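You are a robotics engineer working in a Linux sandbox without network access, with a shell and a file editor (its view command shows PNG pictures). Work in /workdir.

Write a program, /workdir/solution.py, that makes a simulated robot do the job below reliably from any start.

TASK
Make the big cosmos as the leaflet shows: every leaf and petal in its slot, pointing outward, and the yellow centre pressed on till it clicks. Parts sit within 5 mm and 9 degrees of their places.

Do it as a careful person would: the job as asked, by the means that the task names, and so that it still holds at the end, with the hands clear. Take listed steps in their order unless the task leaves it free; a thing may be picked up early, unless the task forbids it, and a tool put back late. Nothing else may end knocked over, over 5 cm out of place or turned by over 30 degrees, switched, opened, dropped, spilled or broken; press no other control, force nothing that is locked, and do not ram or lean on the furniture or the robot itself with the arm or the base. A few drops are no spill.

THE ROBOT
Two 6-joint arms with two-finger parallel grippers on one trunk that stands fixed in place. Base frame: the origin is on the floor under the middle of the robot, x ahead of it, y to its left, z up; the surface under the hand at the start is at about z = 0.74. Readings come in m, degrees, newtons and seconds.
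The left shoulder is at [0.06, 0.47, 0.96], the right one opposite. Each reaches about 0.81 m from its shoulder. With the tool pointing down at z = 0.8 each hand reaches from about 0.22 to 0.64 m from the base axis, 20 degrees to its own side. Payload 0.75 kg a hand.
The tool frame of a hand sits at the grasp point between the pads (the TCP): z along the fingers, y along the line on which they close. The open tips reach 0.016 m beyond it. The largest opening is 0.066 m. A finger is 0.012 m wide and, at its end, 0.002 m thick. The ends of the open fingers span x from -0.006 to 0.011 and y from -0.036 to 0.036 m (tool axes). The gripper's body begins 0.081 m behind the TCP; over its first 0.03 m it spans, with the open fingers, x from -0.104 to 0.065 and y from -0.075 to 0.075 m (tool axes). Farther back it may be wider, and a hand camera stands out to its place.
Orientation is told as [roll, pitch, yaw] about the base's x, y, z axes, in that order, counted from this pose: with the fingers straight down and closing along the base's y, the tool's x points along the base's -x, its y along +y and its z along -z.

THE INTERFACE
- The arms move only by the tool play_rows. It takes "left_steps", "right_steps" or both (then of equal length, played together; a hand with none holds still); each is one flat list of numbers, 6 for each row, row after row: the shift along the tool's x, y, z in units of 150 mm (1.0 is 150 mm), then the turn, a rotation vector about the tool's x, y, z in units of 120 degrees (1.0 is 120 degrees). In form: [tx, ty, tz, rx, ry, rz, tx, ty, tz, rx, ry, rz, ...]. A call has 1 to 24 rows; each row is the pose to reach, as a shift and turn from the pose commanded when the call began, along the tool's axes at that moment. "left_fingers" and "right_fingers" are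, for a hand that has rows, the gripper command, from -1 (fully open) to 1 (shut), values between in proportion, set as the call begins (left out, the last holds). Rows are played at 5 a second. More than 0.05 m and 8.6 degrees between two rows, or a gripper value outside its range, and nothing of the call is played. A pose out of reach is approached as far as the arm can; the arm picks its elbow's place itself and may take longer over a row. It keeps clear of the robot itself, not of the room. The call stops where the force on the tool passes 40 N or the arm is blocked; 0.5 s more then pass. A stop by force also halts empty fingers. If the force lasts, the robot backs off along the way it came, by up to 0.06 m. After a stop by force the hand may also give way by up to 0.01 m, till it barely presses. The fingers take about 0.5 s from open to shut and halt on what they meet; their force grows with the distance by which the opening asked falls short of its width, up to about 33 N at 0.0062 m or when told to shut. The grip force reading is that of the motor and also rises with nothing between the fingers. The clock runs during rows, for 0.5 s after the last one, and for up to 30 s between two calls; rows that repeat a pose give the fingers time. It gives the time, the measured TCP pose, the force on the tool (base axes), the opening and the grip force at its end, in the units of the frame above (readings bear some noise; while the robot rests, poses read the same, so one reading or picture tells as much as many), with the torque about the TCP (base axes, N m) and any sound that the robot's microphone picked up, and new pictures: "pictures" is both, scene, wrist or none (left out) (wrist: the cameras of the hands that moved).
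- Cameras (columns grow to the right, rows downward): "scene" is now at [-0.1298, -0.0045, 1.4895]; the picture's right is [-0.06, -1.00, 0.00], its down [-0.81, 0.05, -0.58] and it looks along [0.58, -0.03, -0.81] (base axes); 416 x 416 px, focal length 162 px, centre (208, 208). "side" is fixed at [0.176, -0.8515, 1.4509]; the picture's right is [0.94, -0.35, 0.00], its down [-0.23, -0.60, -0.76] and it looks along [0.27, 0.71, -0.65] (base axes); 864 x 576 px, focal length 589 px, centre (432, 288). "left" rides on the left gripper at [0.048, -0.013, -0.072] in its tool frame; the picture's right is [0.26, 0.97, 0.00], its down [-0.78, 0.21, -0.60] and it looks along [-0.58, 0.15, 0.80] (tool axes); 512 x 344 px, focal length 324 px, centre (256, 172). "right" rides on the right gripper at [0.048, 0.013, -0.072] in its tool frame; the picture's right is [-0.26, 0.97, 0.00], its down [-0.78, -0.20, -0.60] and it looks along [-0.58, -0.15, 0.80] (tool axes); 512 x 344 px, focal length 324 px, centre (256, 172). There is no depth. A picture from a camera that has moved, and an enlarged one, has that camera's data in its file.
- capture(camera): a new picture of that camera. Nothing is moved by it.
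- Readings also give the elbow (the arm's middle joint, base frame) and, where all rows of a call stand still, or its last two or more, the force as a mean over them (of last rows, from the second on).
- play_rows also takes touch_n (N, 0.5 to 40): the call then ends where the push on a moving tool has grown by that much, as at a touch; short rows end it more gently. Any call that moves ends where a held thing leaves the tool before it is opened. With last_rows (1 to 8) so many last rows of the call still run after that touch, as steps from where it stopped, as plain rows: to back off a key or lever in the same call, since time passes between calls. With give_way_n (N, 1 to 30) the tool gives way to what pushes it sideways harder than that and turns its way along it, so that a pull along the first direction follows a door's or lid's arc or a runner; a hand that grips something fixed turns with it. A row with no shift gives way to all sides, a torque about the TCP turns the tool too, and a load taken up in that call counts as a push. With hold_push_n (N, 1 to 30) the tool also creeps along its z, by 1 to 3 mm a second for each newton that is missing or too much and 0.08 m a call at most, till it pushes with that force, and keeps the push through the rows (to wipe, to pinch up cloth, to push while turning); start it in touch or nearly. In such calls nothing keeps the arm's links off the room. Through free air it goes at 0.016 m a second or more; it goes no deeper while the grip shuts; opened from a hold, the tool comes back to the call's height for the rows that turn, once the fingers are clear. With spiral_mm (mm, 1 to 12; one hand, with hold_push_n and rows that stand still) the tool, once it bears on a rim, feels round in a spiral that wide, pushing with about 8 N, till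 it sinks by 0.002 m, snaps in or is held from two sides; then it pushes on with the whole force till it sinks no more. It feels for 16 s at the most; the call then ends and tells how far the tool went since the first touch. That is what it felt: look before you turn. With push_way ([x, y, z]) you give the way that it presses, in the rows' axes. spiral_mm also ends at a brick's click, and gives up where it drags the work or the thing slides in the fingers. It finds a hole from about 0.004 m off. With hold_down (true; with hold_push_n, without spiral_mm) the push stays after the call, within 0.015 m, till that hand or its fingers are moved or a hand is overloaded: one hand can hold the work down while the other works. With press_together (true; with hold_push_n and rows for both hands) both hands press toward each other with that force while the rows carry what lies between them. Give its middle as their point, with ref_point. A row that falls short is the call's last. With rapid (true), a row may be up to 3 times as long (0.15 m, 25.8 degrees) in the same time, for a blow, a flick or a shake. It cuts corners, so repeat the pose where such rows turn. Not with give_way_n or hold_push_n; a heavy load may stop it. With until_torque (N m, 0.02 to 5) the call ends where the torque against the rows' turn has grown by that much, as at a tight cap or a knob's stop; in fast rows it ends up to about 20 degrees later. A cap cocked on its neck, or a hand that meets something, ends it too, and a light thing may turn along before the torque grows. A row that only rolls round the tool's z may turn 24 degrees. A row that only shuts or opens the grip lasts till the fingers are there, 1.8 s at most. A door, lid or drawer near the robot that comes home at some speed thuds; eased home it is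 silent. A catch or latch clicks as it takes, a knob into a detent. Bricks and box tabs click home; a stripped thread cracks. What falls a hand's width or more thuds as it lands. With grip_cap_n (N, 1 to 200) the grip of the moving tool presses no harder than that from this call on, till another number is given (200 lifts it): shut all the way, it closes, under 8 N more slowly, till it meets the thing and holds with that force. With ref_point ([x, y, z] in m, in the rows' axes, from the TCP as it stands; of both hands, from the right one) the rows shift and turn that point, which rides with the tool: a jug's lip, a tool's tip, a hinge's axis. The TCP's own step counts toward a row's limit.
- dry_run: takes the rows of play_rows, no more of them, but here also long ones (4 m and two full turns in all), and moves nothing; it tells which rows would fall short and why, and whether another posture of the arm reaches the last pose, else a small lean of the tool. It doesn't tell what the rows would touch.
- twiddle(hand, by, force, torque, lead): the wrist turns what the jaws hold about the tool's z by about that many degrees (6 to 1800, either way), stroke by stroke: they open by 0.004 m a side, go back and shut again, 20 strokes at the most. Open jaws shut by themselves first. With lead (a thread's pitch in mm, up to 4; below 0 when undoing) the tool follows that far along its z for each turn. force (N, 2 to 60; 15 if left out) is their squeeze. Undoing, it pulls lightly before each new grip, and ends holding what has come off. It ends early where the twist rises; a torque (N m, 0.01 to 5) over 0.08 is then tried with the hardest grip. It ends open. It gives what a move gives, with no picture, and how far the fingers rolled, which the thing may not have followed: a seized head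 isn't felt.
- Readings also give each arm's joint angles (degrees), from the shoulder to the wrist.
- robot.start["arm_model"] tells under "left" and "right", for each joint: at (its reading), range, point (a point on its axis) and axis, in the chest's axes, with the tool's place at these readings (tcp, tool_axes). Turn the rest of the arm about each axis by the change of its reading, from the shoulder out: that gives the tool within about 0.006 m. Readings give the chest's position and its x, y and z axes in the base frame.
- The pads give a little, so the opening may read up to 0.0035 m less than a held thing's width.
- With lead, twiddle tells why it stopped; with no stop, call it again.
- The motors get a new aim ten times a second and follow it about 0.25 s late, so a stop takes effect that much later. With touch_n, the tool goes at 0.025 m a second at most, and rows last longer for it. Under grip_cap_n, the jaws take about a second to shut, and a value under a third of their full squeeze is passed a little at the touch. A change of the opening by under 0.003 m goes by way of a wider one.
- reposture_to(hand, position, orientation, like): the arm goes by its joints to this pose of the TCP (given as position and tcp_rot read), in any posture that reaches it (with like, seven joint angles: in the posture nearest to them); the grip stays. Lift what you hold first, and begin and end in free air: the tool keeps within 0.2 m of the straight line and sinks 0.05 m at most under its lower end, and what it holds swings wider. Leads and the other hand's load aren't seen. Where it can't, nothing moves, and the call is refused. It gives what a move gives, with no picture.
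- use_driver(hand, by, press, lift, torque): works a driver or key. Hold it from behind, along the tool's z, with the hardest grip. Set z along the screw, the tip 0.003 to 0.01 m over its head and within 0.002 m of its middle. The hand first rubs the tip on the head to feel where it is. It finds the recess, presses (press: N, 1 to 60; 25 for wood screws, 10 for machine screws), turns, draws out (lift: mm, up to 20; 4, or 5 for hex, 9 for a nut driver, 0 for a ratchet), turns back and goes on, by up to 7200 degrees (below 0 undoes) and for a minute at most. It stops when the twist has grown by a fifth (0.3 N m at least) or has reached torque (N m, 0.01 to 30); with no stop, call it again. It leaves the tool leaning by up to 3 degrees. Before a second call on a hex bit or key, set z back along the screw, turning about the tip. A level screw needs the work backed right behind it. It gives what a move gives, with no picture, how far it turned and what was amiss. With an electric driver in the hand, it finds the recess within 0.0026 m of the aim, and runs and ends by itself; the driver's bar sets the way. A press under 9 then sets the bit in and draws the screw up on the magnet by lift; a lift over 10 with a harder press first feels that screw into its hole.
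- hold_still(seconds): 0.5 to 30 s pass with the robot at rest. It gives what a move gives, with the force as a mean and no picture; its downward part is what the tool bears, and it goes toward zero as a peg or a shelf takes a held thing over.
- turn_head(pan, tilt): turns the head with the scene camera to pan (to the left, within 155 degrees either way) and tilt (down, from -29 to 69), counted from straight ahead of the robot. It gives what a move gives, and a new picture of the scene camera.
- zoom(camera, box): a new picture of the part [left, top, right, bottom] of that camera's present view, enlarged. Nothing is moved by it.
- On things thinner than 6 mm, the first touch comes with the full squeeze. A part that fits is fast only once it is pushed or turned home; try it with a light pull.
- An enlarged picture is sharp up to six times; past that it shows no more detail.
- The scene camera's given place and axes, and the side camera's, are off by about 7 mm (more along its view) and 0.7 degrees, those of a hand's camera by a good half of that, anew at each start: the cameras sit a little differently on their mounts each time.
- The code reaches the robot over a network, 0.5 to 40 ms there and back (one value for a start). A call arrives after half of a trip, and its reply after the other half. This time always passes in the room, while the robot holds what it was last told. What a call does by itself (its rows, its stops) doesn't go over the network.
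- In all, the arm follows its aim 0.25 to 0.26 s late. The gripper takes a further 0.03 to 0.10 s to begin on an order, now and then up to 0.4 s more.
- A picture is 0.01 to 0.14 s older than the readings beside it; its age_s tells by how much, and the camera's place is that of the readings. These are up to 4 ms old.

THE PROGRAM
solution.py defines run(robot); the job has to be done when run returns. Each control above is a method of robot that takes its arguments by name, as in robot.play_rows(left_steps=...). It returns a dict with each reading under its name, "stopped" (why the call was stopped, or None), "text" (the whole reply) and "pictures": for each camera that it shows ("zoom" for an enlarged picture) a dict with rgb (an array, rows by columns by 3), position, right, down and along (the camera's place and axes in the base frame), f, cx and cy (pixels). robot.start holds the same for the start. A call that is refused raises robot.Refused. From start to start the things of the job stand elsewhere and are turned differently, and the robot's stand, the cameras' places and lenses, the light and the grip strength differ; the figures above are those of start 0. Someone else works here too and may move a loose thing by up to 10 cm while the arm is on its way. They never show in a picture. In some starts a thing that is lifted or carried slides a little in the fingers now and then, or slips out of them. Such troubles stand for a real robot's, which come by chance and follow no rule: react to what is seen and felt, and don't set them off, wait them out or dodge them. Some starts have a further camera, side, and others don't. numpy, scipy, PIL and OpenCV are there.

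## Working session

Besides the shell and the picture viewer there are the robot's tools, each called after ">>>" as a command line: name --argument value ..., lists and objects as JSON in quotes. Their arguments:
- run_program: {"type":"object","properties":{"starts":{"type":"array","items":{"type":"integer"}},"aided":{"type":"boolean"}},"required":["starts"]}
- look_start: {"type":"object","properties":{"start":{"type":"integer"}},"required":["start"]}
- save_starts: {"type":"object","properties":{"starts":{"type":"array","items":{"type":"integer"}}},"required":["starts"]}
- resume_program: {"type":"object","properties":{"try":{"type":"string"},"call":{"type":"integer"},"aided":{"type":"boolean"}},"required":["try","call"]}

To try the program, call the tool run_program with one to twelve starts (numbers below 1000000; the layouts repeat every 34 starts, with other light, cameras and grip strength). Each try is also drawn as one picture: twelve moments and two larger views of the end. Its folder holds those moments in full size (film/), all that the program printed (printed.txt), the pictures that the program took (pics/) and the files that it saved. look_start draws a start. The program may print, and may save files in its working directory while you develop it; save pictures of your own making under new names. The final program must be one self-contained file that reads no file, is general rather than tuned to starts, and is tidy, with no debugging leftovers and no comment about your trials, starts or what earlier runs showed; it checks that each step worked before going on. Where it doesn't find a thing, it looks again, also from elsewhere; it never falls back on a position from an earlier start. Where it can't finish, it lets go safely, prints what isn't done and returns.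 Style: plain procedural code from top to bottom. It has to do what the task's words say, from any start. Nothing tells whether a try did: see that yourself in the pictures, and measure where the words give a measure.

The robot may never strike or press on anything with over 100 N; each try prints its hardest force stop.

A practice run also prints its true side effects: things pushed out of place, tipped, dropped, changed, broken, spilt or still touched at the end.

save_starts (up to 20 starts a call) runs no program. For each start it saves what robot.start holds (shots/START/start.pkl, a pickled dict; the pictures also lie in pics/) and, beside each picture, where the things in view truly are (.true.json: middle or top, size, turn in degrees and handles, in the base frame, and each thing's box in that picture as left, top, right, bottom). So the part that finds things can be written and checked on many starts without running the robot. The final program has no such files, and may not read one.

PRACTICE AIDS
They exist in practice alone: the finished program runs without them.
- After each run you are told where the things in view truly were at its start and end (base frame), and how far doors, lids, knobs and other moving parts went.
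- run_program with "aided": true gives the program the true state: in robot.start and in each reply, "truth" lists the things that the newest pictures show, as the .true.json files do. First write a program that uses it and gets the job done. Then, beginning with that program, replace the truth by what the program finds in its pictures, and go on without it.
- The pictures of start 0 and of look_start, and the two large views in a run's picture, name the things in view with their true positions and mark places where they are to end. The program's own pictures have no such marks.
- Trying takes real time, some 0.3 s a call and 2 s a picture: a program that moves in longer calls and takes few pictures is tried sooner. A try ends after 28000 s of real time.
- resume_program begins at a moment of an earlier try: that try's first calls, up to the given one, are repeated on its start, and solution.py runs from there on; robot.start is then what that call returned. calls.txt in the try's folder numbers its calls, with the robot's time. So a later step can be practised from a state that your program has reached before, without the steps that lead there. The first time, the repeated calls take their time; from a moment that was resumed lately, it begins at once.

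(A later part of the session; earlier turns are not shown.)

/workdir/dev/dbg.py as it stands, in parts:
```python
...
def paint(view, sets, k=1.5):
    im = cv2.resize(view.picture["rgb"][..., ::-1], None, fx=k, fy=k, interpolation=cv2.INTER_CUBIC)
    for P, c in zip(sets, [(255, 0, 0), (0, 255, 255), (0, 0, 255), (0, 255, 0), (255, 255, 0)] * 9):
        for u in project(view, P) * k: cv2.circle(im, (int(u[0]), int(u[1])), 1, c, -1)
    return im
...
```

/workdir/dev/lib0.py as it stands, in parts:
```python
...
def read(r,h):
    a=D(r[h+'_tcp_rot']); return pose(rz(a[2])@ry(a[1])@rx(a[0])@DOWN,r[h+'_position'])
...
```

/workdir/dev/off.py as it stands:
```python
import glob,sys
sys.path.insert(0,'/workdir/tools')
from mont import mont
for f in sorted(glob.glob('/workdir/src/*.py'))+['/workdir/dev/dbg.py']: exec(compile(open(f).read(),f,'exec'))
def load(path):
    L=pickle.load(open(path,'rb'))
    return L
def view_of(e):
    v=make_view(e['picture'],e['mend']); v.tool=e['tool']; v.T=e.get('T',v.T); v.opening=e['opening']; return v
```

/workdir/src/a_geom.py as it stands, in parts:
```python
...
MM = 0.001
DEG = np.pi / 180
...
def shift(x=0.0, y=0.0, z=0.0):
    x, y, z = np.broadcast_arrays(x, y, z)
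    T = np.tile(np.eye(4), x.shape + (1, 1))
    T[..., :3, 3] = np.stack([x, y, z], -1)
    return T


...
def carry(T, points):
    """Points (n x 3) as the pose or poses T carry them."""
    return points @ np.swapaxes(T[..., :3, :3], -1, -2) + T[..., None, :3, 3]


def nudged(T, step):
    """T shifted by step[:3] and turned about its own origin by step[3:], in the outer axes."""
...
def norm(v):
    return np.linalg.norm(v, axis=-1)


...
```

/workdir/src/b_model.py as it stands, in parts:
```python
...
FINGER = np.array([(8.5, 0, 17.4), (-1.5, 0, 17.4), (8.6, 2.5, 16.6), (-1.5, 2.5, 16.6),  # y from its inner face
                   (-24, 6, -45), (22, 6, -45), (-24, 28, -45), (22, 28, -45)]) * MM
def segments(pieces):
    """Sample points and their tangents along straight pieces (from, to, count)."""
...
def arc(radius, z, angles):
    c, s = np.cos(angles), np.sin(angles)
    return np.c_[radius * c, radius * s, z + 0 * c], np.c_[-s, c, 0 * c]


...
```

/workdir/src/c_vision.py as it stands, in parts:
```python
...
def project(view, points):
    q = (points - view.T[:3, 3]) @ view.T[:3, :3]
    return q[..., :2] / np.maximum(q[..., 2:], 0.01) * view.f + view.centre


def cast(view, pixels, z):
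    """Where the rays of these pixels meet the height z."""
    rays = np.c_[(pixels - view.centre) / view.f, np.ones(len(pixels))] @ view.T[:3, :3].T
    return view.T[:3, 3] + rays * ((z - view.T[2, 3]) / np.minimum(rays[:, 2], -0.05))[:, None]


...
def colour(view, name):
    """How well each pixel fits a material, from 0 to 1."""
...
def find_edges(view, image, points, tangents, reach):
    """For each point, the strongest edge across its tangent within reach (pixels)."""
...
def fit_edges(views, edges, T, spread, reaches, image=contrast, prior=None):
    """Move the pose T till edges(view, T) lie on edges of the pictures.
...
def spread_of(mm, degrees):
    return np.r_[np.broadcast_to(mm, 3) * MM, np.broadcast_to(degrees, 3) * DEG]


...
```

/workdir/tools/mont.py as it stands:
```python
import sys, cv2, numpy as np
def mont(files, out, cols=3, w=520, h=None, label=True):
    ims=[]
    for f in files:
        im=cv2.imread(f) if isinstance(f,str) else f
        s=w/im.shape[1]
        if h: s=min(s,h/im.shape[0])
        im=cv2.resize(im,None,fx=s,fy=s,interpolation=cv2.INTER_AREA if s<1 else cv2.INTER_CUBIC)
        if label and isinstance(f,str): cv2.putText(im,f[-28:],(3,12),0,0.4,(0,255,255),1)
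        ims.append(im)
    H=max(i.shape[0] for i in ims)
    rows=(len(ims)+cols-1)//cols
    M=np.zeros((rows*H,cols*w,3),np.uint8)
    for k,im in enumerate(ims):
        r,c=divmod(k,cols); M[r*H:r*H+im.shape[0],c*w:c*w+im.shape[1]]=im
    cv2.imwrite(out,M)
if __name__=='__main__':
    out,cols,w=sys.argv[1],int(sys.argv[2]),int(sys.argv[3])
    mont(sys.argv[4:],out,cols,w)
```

View /workdir/tmp/a.png

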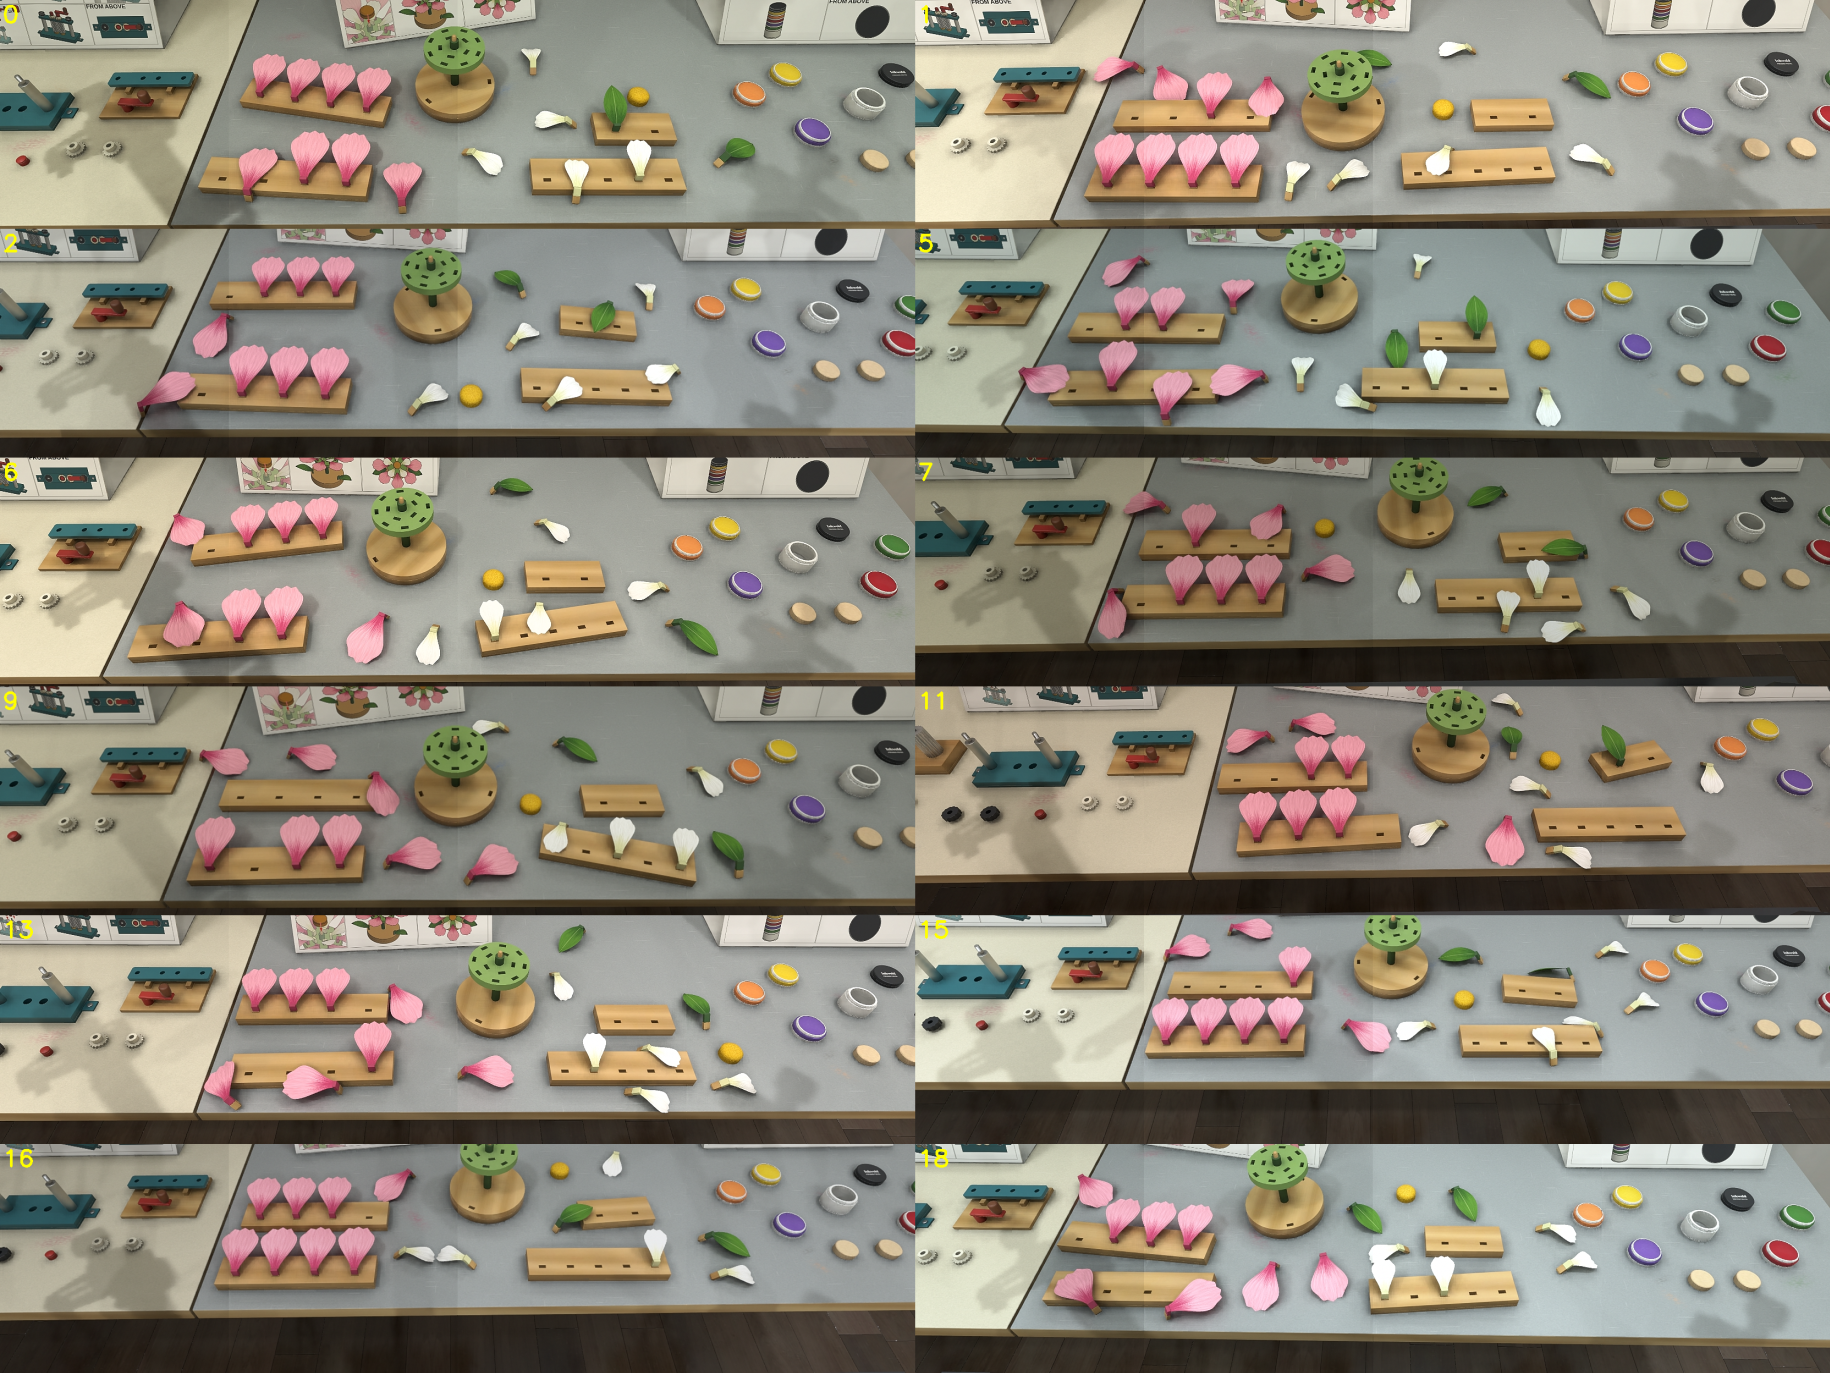

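View /workdir/tmp/b.png

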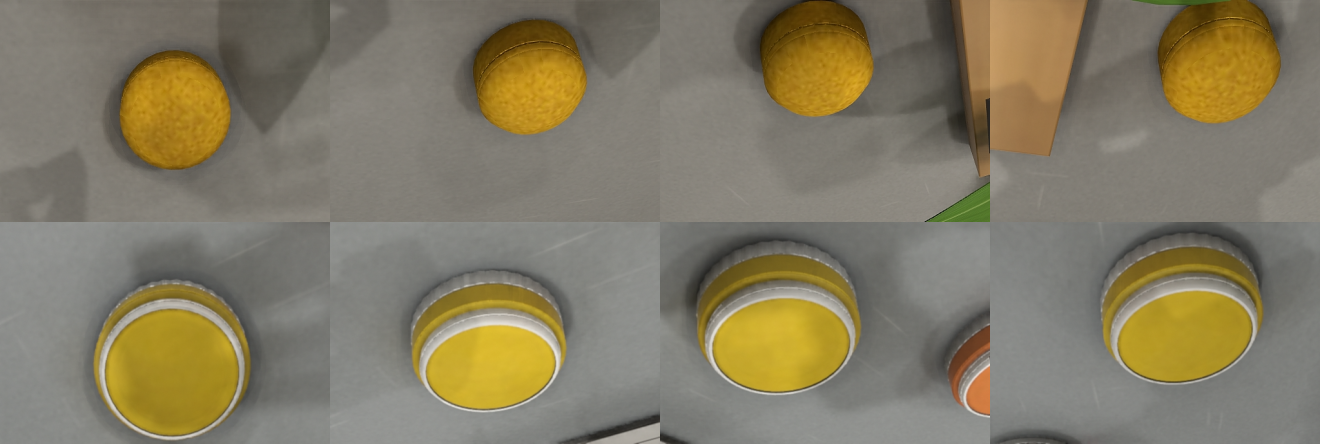

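```bash
cd /workdir; cat > dev/cal10.py <<'E'
exec(open('/workdir/dev/off.py').read())
from scipy.optimize import least_squares
def shape(R,h1,h2,k):
    a=np.arange(0,360,7.5)*DEG
    return np.vstack([arc(R,0,a)[0],arc(R,h1,a)[0]]+[arc(k*R*np.cos(e),h1+h2*np.sin(e),a)[0] for e in np.arange(0,90,12)*DEG])
def outline_edges(view,T,points):
    hull=points[cv2.convexHull(project(view,carry(T,points)).astype('f4'),returnPoints=False)[:,0]]
    return segments([(a,b,1+int(norm(b-a)/.002)) for a,b in zip(hull,np.roll(hull,1,0))])
V=[]
for s in (0,2,5,9,11):
    for e in load(f'/workdir/runs/013_start{s}/log.pkl')[1:]:
        v=view_of(e); m=colour(v,'centre')>.5; lab,n=ndimage.label(m); m=lab==np.bincount(lab[m]).argmax()
        if e['tag']=='centre' and len(V)%4==0: print(s,np.median(v.red[m]).round(2),np.median(v.blue[m]).round(2))
        if np.median(v.red[m])<.22 or m[:2].any(): continue
        c=cast(v,np.argwhere(m).mean(0)[None,::-1],.75)[0]; V.append(Record(v=v,T=shift(c[0],c[1],.74),m=m))
x=np.array([17.,10,8,1.])
for it,reach in enumerate((3,2,1.5,1,.6,.4,.4)):
    for o in V:
        P=shape(*x[:3]*MM,x[3]); o.T,o.s=fit_edges([o.v],lambda v,T:outline_edges(v,T,P),o.T,spread_of(5,3),[reach*MM]*2)
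        p,t=outline_edges(o.v,o.T,P); o.tg,o.n,o.f=find_edges(o.v,o.v.rgb,carry(o.T,p),t@o.T[:3,:3].T,max(reach*5,1.5))
    def f(y):
        P=shape(*y[:3]*MM,y[3]); r=[]
        for i,o in enumerate(V):
            T=nudged(o.T,y[4+3*i:7+3*i]*MM); h=cv2.convexHull(project(o.v,carry(T,P)).astype('f4'))[:,0]
            r+=[np.array([cv2.pointPolygonTest(h,tuple(map(float,q)),True) for q in o.tg[o.f]]),[(T[2,3]-.74)/.004]]
        return np.concatenate(r)
    y=least_squares(f,np.r_[x,np.zeros(3*len(V))]+1e-1*np.r_[0,0,0,0,np.ones(3*len(V))],loss='cauchy',max_nfev=6,diff_step=.02).x; x=y[:4]
    for i,o in enumerate(V): o.T=nudged(o.T,y[4+3*i:7+3*i]*MM)
    print(x.round(2).tolist(),np.mean([o.s for o in V]).round(2),[round(o.T[2,3]*1000) for o in V])
P=shape(*x[:3]*MM,x[3]); ims=[paint(o.v,[carry(o.T,outline_edges(o.v,o.T,P)[0])],1) for o in V[:4]]
L=load('/workdir/runs/010_start10/log.pkl')
for i in (10,15,16,14):
    v=view_of(L[i]); im=paint(v,[],1)
    for side in (1,-1):
        c=(FINGER+[0,v.opening/2,0])*[1,side,1]; cv2.polylines(im,[cv2.convexHull(project(v,carry(v.tool,c)).astype('i4'))],True,(0,255,255))
    ims.append(im)
mont(ims,'/workdir/tmp/a.png',4,480)
E
python dev/cal10.py
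```

```text
0 0.26 -1.39
[17.38, 7.58, 8.51, 1.04] 0.8 [744, 749]
[17.07, 7.62, 8.42, 1.08] 0.82 [746, 749]
[18.01, 9.76, 6.5, 1.1] 0.82 [733, 740]
[17.76, 10.52, 4.54, 1.1] 0.77 [734, 741]
[17.68, 10.66, 3.91, 1.09] 0.71 [735, 742]
[17.85, 10.54, 3.86, 1.08] 0.65 [735, 742]
[17.92, 10.46, 4.31, 1.07] 0.66 [735, 742]
```

View /workdir/tmp/a.png

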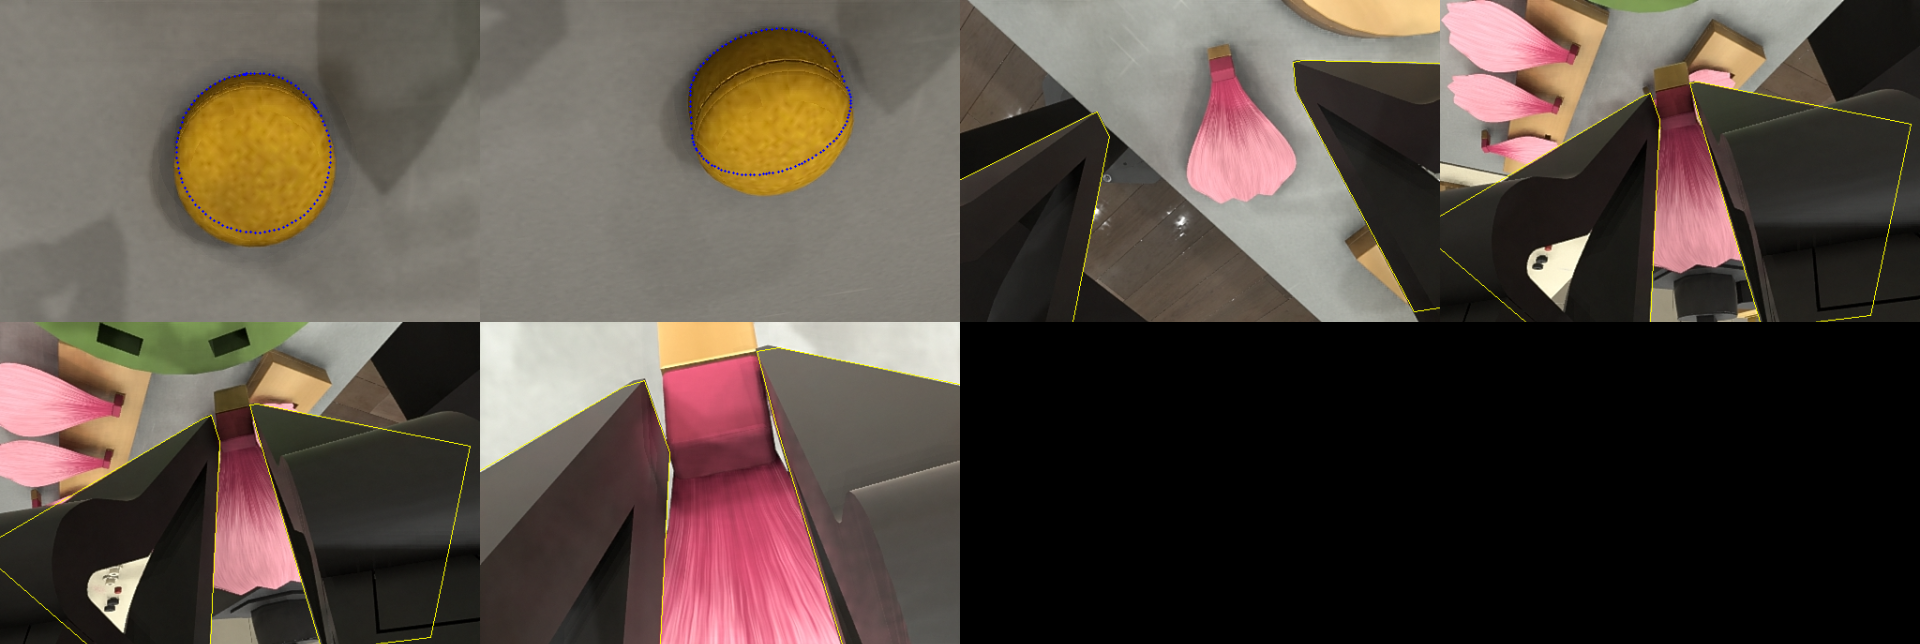

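```bash
cd /workdir; ls; ls src dev tools runs; wc -l src/*; cat mk.sh
```

```text
__pycache__
dev
mk.sh
pics
runs
shots
solution.py
src
start0
tmp
tools
dev:
act0.py
cal1.py
cal10.py
cal2.pkl
cal2.py
cal3.py
cal4.py
cal5.py
cal6.py
cal7.py
cal8.pkl
cal8.py
cal9.pkl
cal9.py
dbg.py
e1.py
e2.py
e3.py
e4.py
e5.py
e6.py
e7.py
e8.py
e9.py
kin.py
lib0.py
log9b.pkl
off.py
part_G.pkl
part_L.pkl
part_S.pkl
t1.py
t2.py
t3.py

runs:
002_start1
003_start0
004_start1
005_start9
006_start9
007_start12
007_start9
008_start14
008_start15
008_start3
008_start8
009_start18
010_start10
010_start12
011_start0
011_start10
011_start2
011_start4
012_start0
012_start10
012_start4
013_start0
013_start1
013_start11
013_start13
013_start15
013_start16
013_start18
013_start2
013_start5
013_start6
013_start7
013_start9

src:
a_geom.py
b_model.py
c_vision.py
d_motion.py

tools:
lay.py
mont.py
showlog.py
sl.py
top.py
top2.py
  106 src/a_geom.py
   85 src/b_model.py
  304 src/c_vision.py
  144 src/d_motion.py
  639 total
#!/bin/bash
# usage: mk.sh experiment.py : builds solution.py from src + debug helpers + experiment
cd /workdir; cat src/*.py dev/dbg.py "$@" > solution.py; python -m py_compile solution.py
```

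```bash
cd /workdir; cat src/a_geom.py src/b_model.py
```

```text
from types import SimpleNamespace as Record

import cv2
import numpy as np
from scipy import ndimage
from scipy.spatial.transform import Rotation

MM = 0.001
DEG = np.pi / 180
TABLE = 0.74
UP = np.array([0.0, 0.0, 1.0])
DOWN = np.diag([-1.0, 1.0, -1.0, 1.0])
RANDOM = np.random.default_rng(0)


# ---------------------------------------------------------------- poses (4 x 4, stackable)

def shift(x=0.0, y=0.0, z=0.0):
    x, y, z = np.broadcast_arrays(x, y, z)
    T = np.tile(np.eye(4), x.shape + (1, 1))
    T[..., :3, 3] = np.stack([x, y, z], -1)
    return T


def turn(axis, angle):
    i, j = {"x": (1, 2), "y": (2, 0), "z": (0, 1)}[axis]
    T = np.tile(np.eye(4), np.shape(angle) + (1, 1))
    T[..., i, i] = T[..., j, j] = np.cos(angle)
    T[..., j, i], T[..., i, j] = np.sin(angle), -np.sin(angle)
    return T


def inv(T):
    return np.linalg.inv(T)


def carry(T, points):
    """Points (n x 3) as the pose or poses T carry them."""
    return points @ np.swapaxes(T[..., :3, :3], -1, -2) + T[..., None, :3, 3]


def nudged(T, step):
    """T shifted by step[:3] and turned about its own origin by step[3:], in the outer axes."""
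    step = np.asarray(step, float)
    out = np.broadcast_to(T, np.broadcast_shapes(T.shape, step.shape[:-1] + (4, 4))).copy()
    out[..., :3, 3] += step[..., :3]
    if step.shape[-1] == 6:
        out[..., :3, :3] = Rotation.from_rotvec(step[..., 3:]).as_matrix() @ out[..., :3, :3]
    return out


def gap(A, B):
    """The step that nudges A onto B."""
    return np.r_[B[:3, 3] - A[:3, 3], Rotation.from_matrix(B[:3, :3] @ A[:3, :3].T).as_rotvec()]


def norm(v):
    return np.linalg.norm(v, axis=-1)


def grid(*axes):
    return [a.ravel() for a in np.meshgrid(*axes, indexing="ij")]


def heading(T):
    """Direction of a part's blade on the table, taken from its crosswise axis."""
    return np.arctan2(-T[..., 0, 1], T[..., 1, 1])


# ---------------------------------------------------------------- arm kinematics

UPPER, BEND, FORE, WRIST = np.hypot(0.0595, 0.3), np.arctan2(0.0595, 0.3), 0.3, 0.1998
JOINT_LOW = np.array([-170, -95, 14, -120, 15, -172]) * DEG
JOINT_HIGH = np.array([170, 68, 170, 120, 122, 172]) * DEG


def wrist_of(arm, T):
    return T[..., :3, 3] - WRIST * T[..., :3, 2] - arm.shoulder


def arm_frame(wrist):
    """The first three joint angles for a wrist place, and the forearm's axes."""
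    elbow = np.arccos(np.clip((norm(wrist) ** 2 - UPPER ** 2 - FORE ** 2) / (2 * UPPER * FORE), -1, 1))
    waist = np.arctan2(wrist[..., 1], wrist[..., 0])
    lift = (np.arctan2(norm(wrist[..., :2]), wrist[..., 2]) - BEND
            - np.arctan2(FORE * np.sin(elbow), UPPER + FORE * np.cos(elbow)))
    return [waist, lift, elbow + BEND], turn("z", waist) @ turn("y", lift + elbow + BEND)


def joints_for(arm, T):
    first, forearm = arm_frame(wrist_of(arm, T))
    M = np.swapaxes(forearm, -1, -2) @ T
    return np.stack(first + [np.arctan2(M[..., 1, 2], M[..., 0, 2]), np.arccos(np.clip(M[..., 2, 2], -1, 1)),
                             np.arctan2(M[..., 2, 1], -M[..., 2, 0])], -1)


def tool_at(arm, wrist, last):
    """The tool's pose for a wrist place and the last three joint angles."""
    T = arm_frame(wrist)[1] @ turn("z", last[..., 0]) @ turn("y", last[..., 1]) @ turn("z", last[..., 2])
    T[..., :3, 3] = arm.shoulder + wrist + WRIST * T[..., :3, 2]
    return T


def reachable(arm, T):
    q = joints_for(arm, T)
    return ((q > JOINT_LOW) & (q < JOINT_HIGH)).all(-1)


# ---------------------------------------------------------------- shapes

# A part has its origin under its tab, z along the tab and x toward the blade.
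HALF_X, HALF_Y, CHAMFER, TAB, COLLAR = 2.9 * MM, 5.9 * MM, 3 * MM, 16 * MM, 29.9 * MM
RIMS = {  # one half of each blade's rim, in mm
    "large": [(3.1, 6.4, 28.3), (9.1, 8.4, 30.3), (16.2, 12.1, 32.6), (24.5, 17.4, 35.5), (34.8, 24.1, 38.9),
              (42.2, 28.5, 41.3), (50.2, 31.8, 43.6), (56.8, 32.4, 45.2), (62.5, 31.1, 46.1), (71.5, 24.3, 46.3),
              (82.6, 17, 46.5), (83.1, 12.7, 45), (82.6, 8.5, 43.4), (87.8, 0, 44.6)],
    "small": [(3.6, 6.5, 29.7), (6.6, 7.4, 32.3), (12.2, 10.2, 36.9), (16.3, 12.6, 40.1), (20.9, 15.4, 43.6),
              (25, 17.6, 46.6), (29.3, 19.3, 49.4), (33.6, 19.8, 51.9), (37.3, 18.9, 53.6), (45.1, 13.3, 55.1),
              (48.5, 10.7, 55.5), (48.8, 8, 54.4), (48.5, 5.3, 53.5), (51.6, 0, 54.2)],
    "leaf": [(2.2, 6.4, 30.8), (8.5, 12.2, 34.4), (16.9, 16.9, 38.7), (25.8, 19.7, 42.9), (32.9, 20.4, 45.7),
             (39.2, 20, 47.9), (45.4, 18.6, 49.7), (52.3, 16, 51.2), (60.8, 11.7, 52.3), (69, 6.2, 52.5),
             (76.7, 0, 52.5)]}
RIMS = {kind: np.array(rim) * MM for kind, rim in RIMS.items()}
LYING = {"large": 27 * DEG, "small": 47 * DEG, "leaf": 34 * DEG}  # tilt when resting on tab and blade tip

# The stand has its origin in the middle of the green disc's top.
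DISC_R, DISC_H, BOSS_R, BOSS_H, PEG_R, PEG_H = 54 * MM, 14 * MM, 8 * MM, 17 * MM, 4 * MM, 29 * MM
BASE_R, BASE_TOP, STAND_H = 75 * MM, -95 * MM, 123 * MM
SLOT_X, SLOT_Y = 3.3 * MM, 6.3 * MM
SLOTS = {"leaf": turn("z", np.array([-20, -160]) * DEG) @ shift(66 * MM, 0, BASE_TOP),
         "large": turn("z", np.arange(0, 360, 45) * DEG) @ shift(45 * MM),
         "small": turn("z", np.arange(18, 360, 72) * DEG) @ shift(25 * MM)}

PAD = np.array([3.4, 0, 17]) * MM  # middle of the fingertips in the tool frame
FINGER = np.array([(8.5, 0, 17.4), (-1.5, 0, 17.4), (8.6, 2.5, 16.6), (-1.5, 2.5, 16.6),  # y from its inner face
                   (-24, 6, -45), (22, 6, -45), (-24, 28, -45), (22, 28, -45)]) * MM


def segments(pieces):
    """Sample points and their tangents along straight pieces (from, to, count)."""
    points, tangents = [], []
    for a, b, count in pieces:
        a, b = np.array(a), np.array(b)
        points.append(a + np.outer((np.arange(count) + 0.5) / count * 0.9 + 0.05, b - a))
        tangents.append(np.tile((b - a) / norm(b - a), (count, 1)))
    return np.vstack(points), np.vstack(tangents)


def finger_edges(opening):
    corners = np.array([(7.96, 0.24, 17.38), (-1.23, 0.1, 17.13), (-12.17, 3.08, -14),
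                        (8.58, 2.48, 16.59), (14.88, 15.42, -14)]) * MM + [0, opening / 2, 0]
    return segments([(c[i], c[j], count) for c in (corners, corners * [1, -1, 1])
                     for i, j, count in ((0, 1, 4), (1, 2, 12), (3, 4, 10))])


def part_edges(kind, eye, with_tab=True):
    """The edges of a part that show from the place eye."""
    corners = [(HALF_X, HALF_Y), (-HALF_X, HALF_Y), (-HALF_X, -HALF_Y), (HALF_X, -HALF_Y)]
    facing = [eye[1] > HALF_Y, eye[0] < -HALF_X, eye[1] < -HALF_Y, eye[0] > HALF_X]
    pieces = []
    for i, (c, d) in enumerate(zip(corners, corners[1:] + corners[:1])):
        if facing[i] != facing[i - 1]:
            pieces.append(((*c, TAB + MM), (*c, COLLAR - MM), 6))
            if with_tab:
                pieces.append(((*c, CHAMFER + MM), (*c, TAB - MM), 6))
        if facing[i]:
            pieces.append(((*c, TAB), (*d, TAB), 5))
            if with_tab:
                pieces.append(((*c, CHAMFER), (*d, CHAMFER), 5))
        elif i != 3:
            pieces.append(((*c, COLLAR), (*d, COLLAR), 4))
    for rim in (RIMS[kind], RIMS[kind] * [1, -1, 1]):
        pieces += [(a, b, 3) for a, b in zip(rim, rim[1:])]
    return segments(pieces)


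def blade_points(kind, across, wider=0.0):
    rim = RIMS[kind][1:-1] + [0, wider, 0]
    return np.vstack([rim * [1, share, 1] for share in across])


def arc(radius, z, angles):
    c, s = np.cos(angles), np.sin(angles)
    return np.c_[radius * c, radius * s, z + 0 * c], np.c_[-s, c, 0 * c]


def slot_edges(slots):
    points, tangents = segments(
        [((s * SLOT_X, -4.5 * MM, 0), (s * SLOT_X, 4.5 * MM, 0), 5) for s in (1, -1)]
        + [((-2 * MM, s * SLOT_Y, 0), (2 * MM, s * SLOT_Y, 0), 3) for s in (1, -1)])
    return carry(slots, points).reshape(-1, 3), (tangents @ np.swapaxes(slots[:, :3, :3], 1, 2)).reshape(-1, 3)
```

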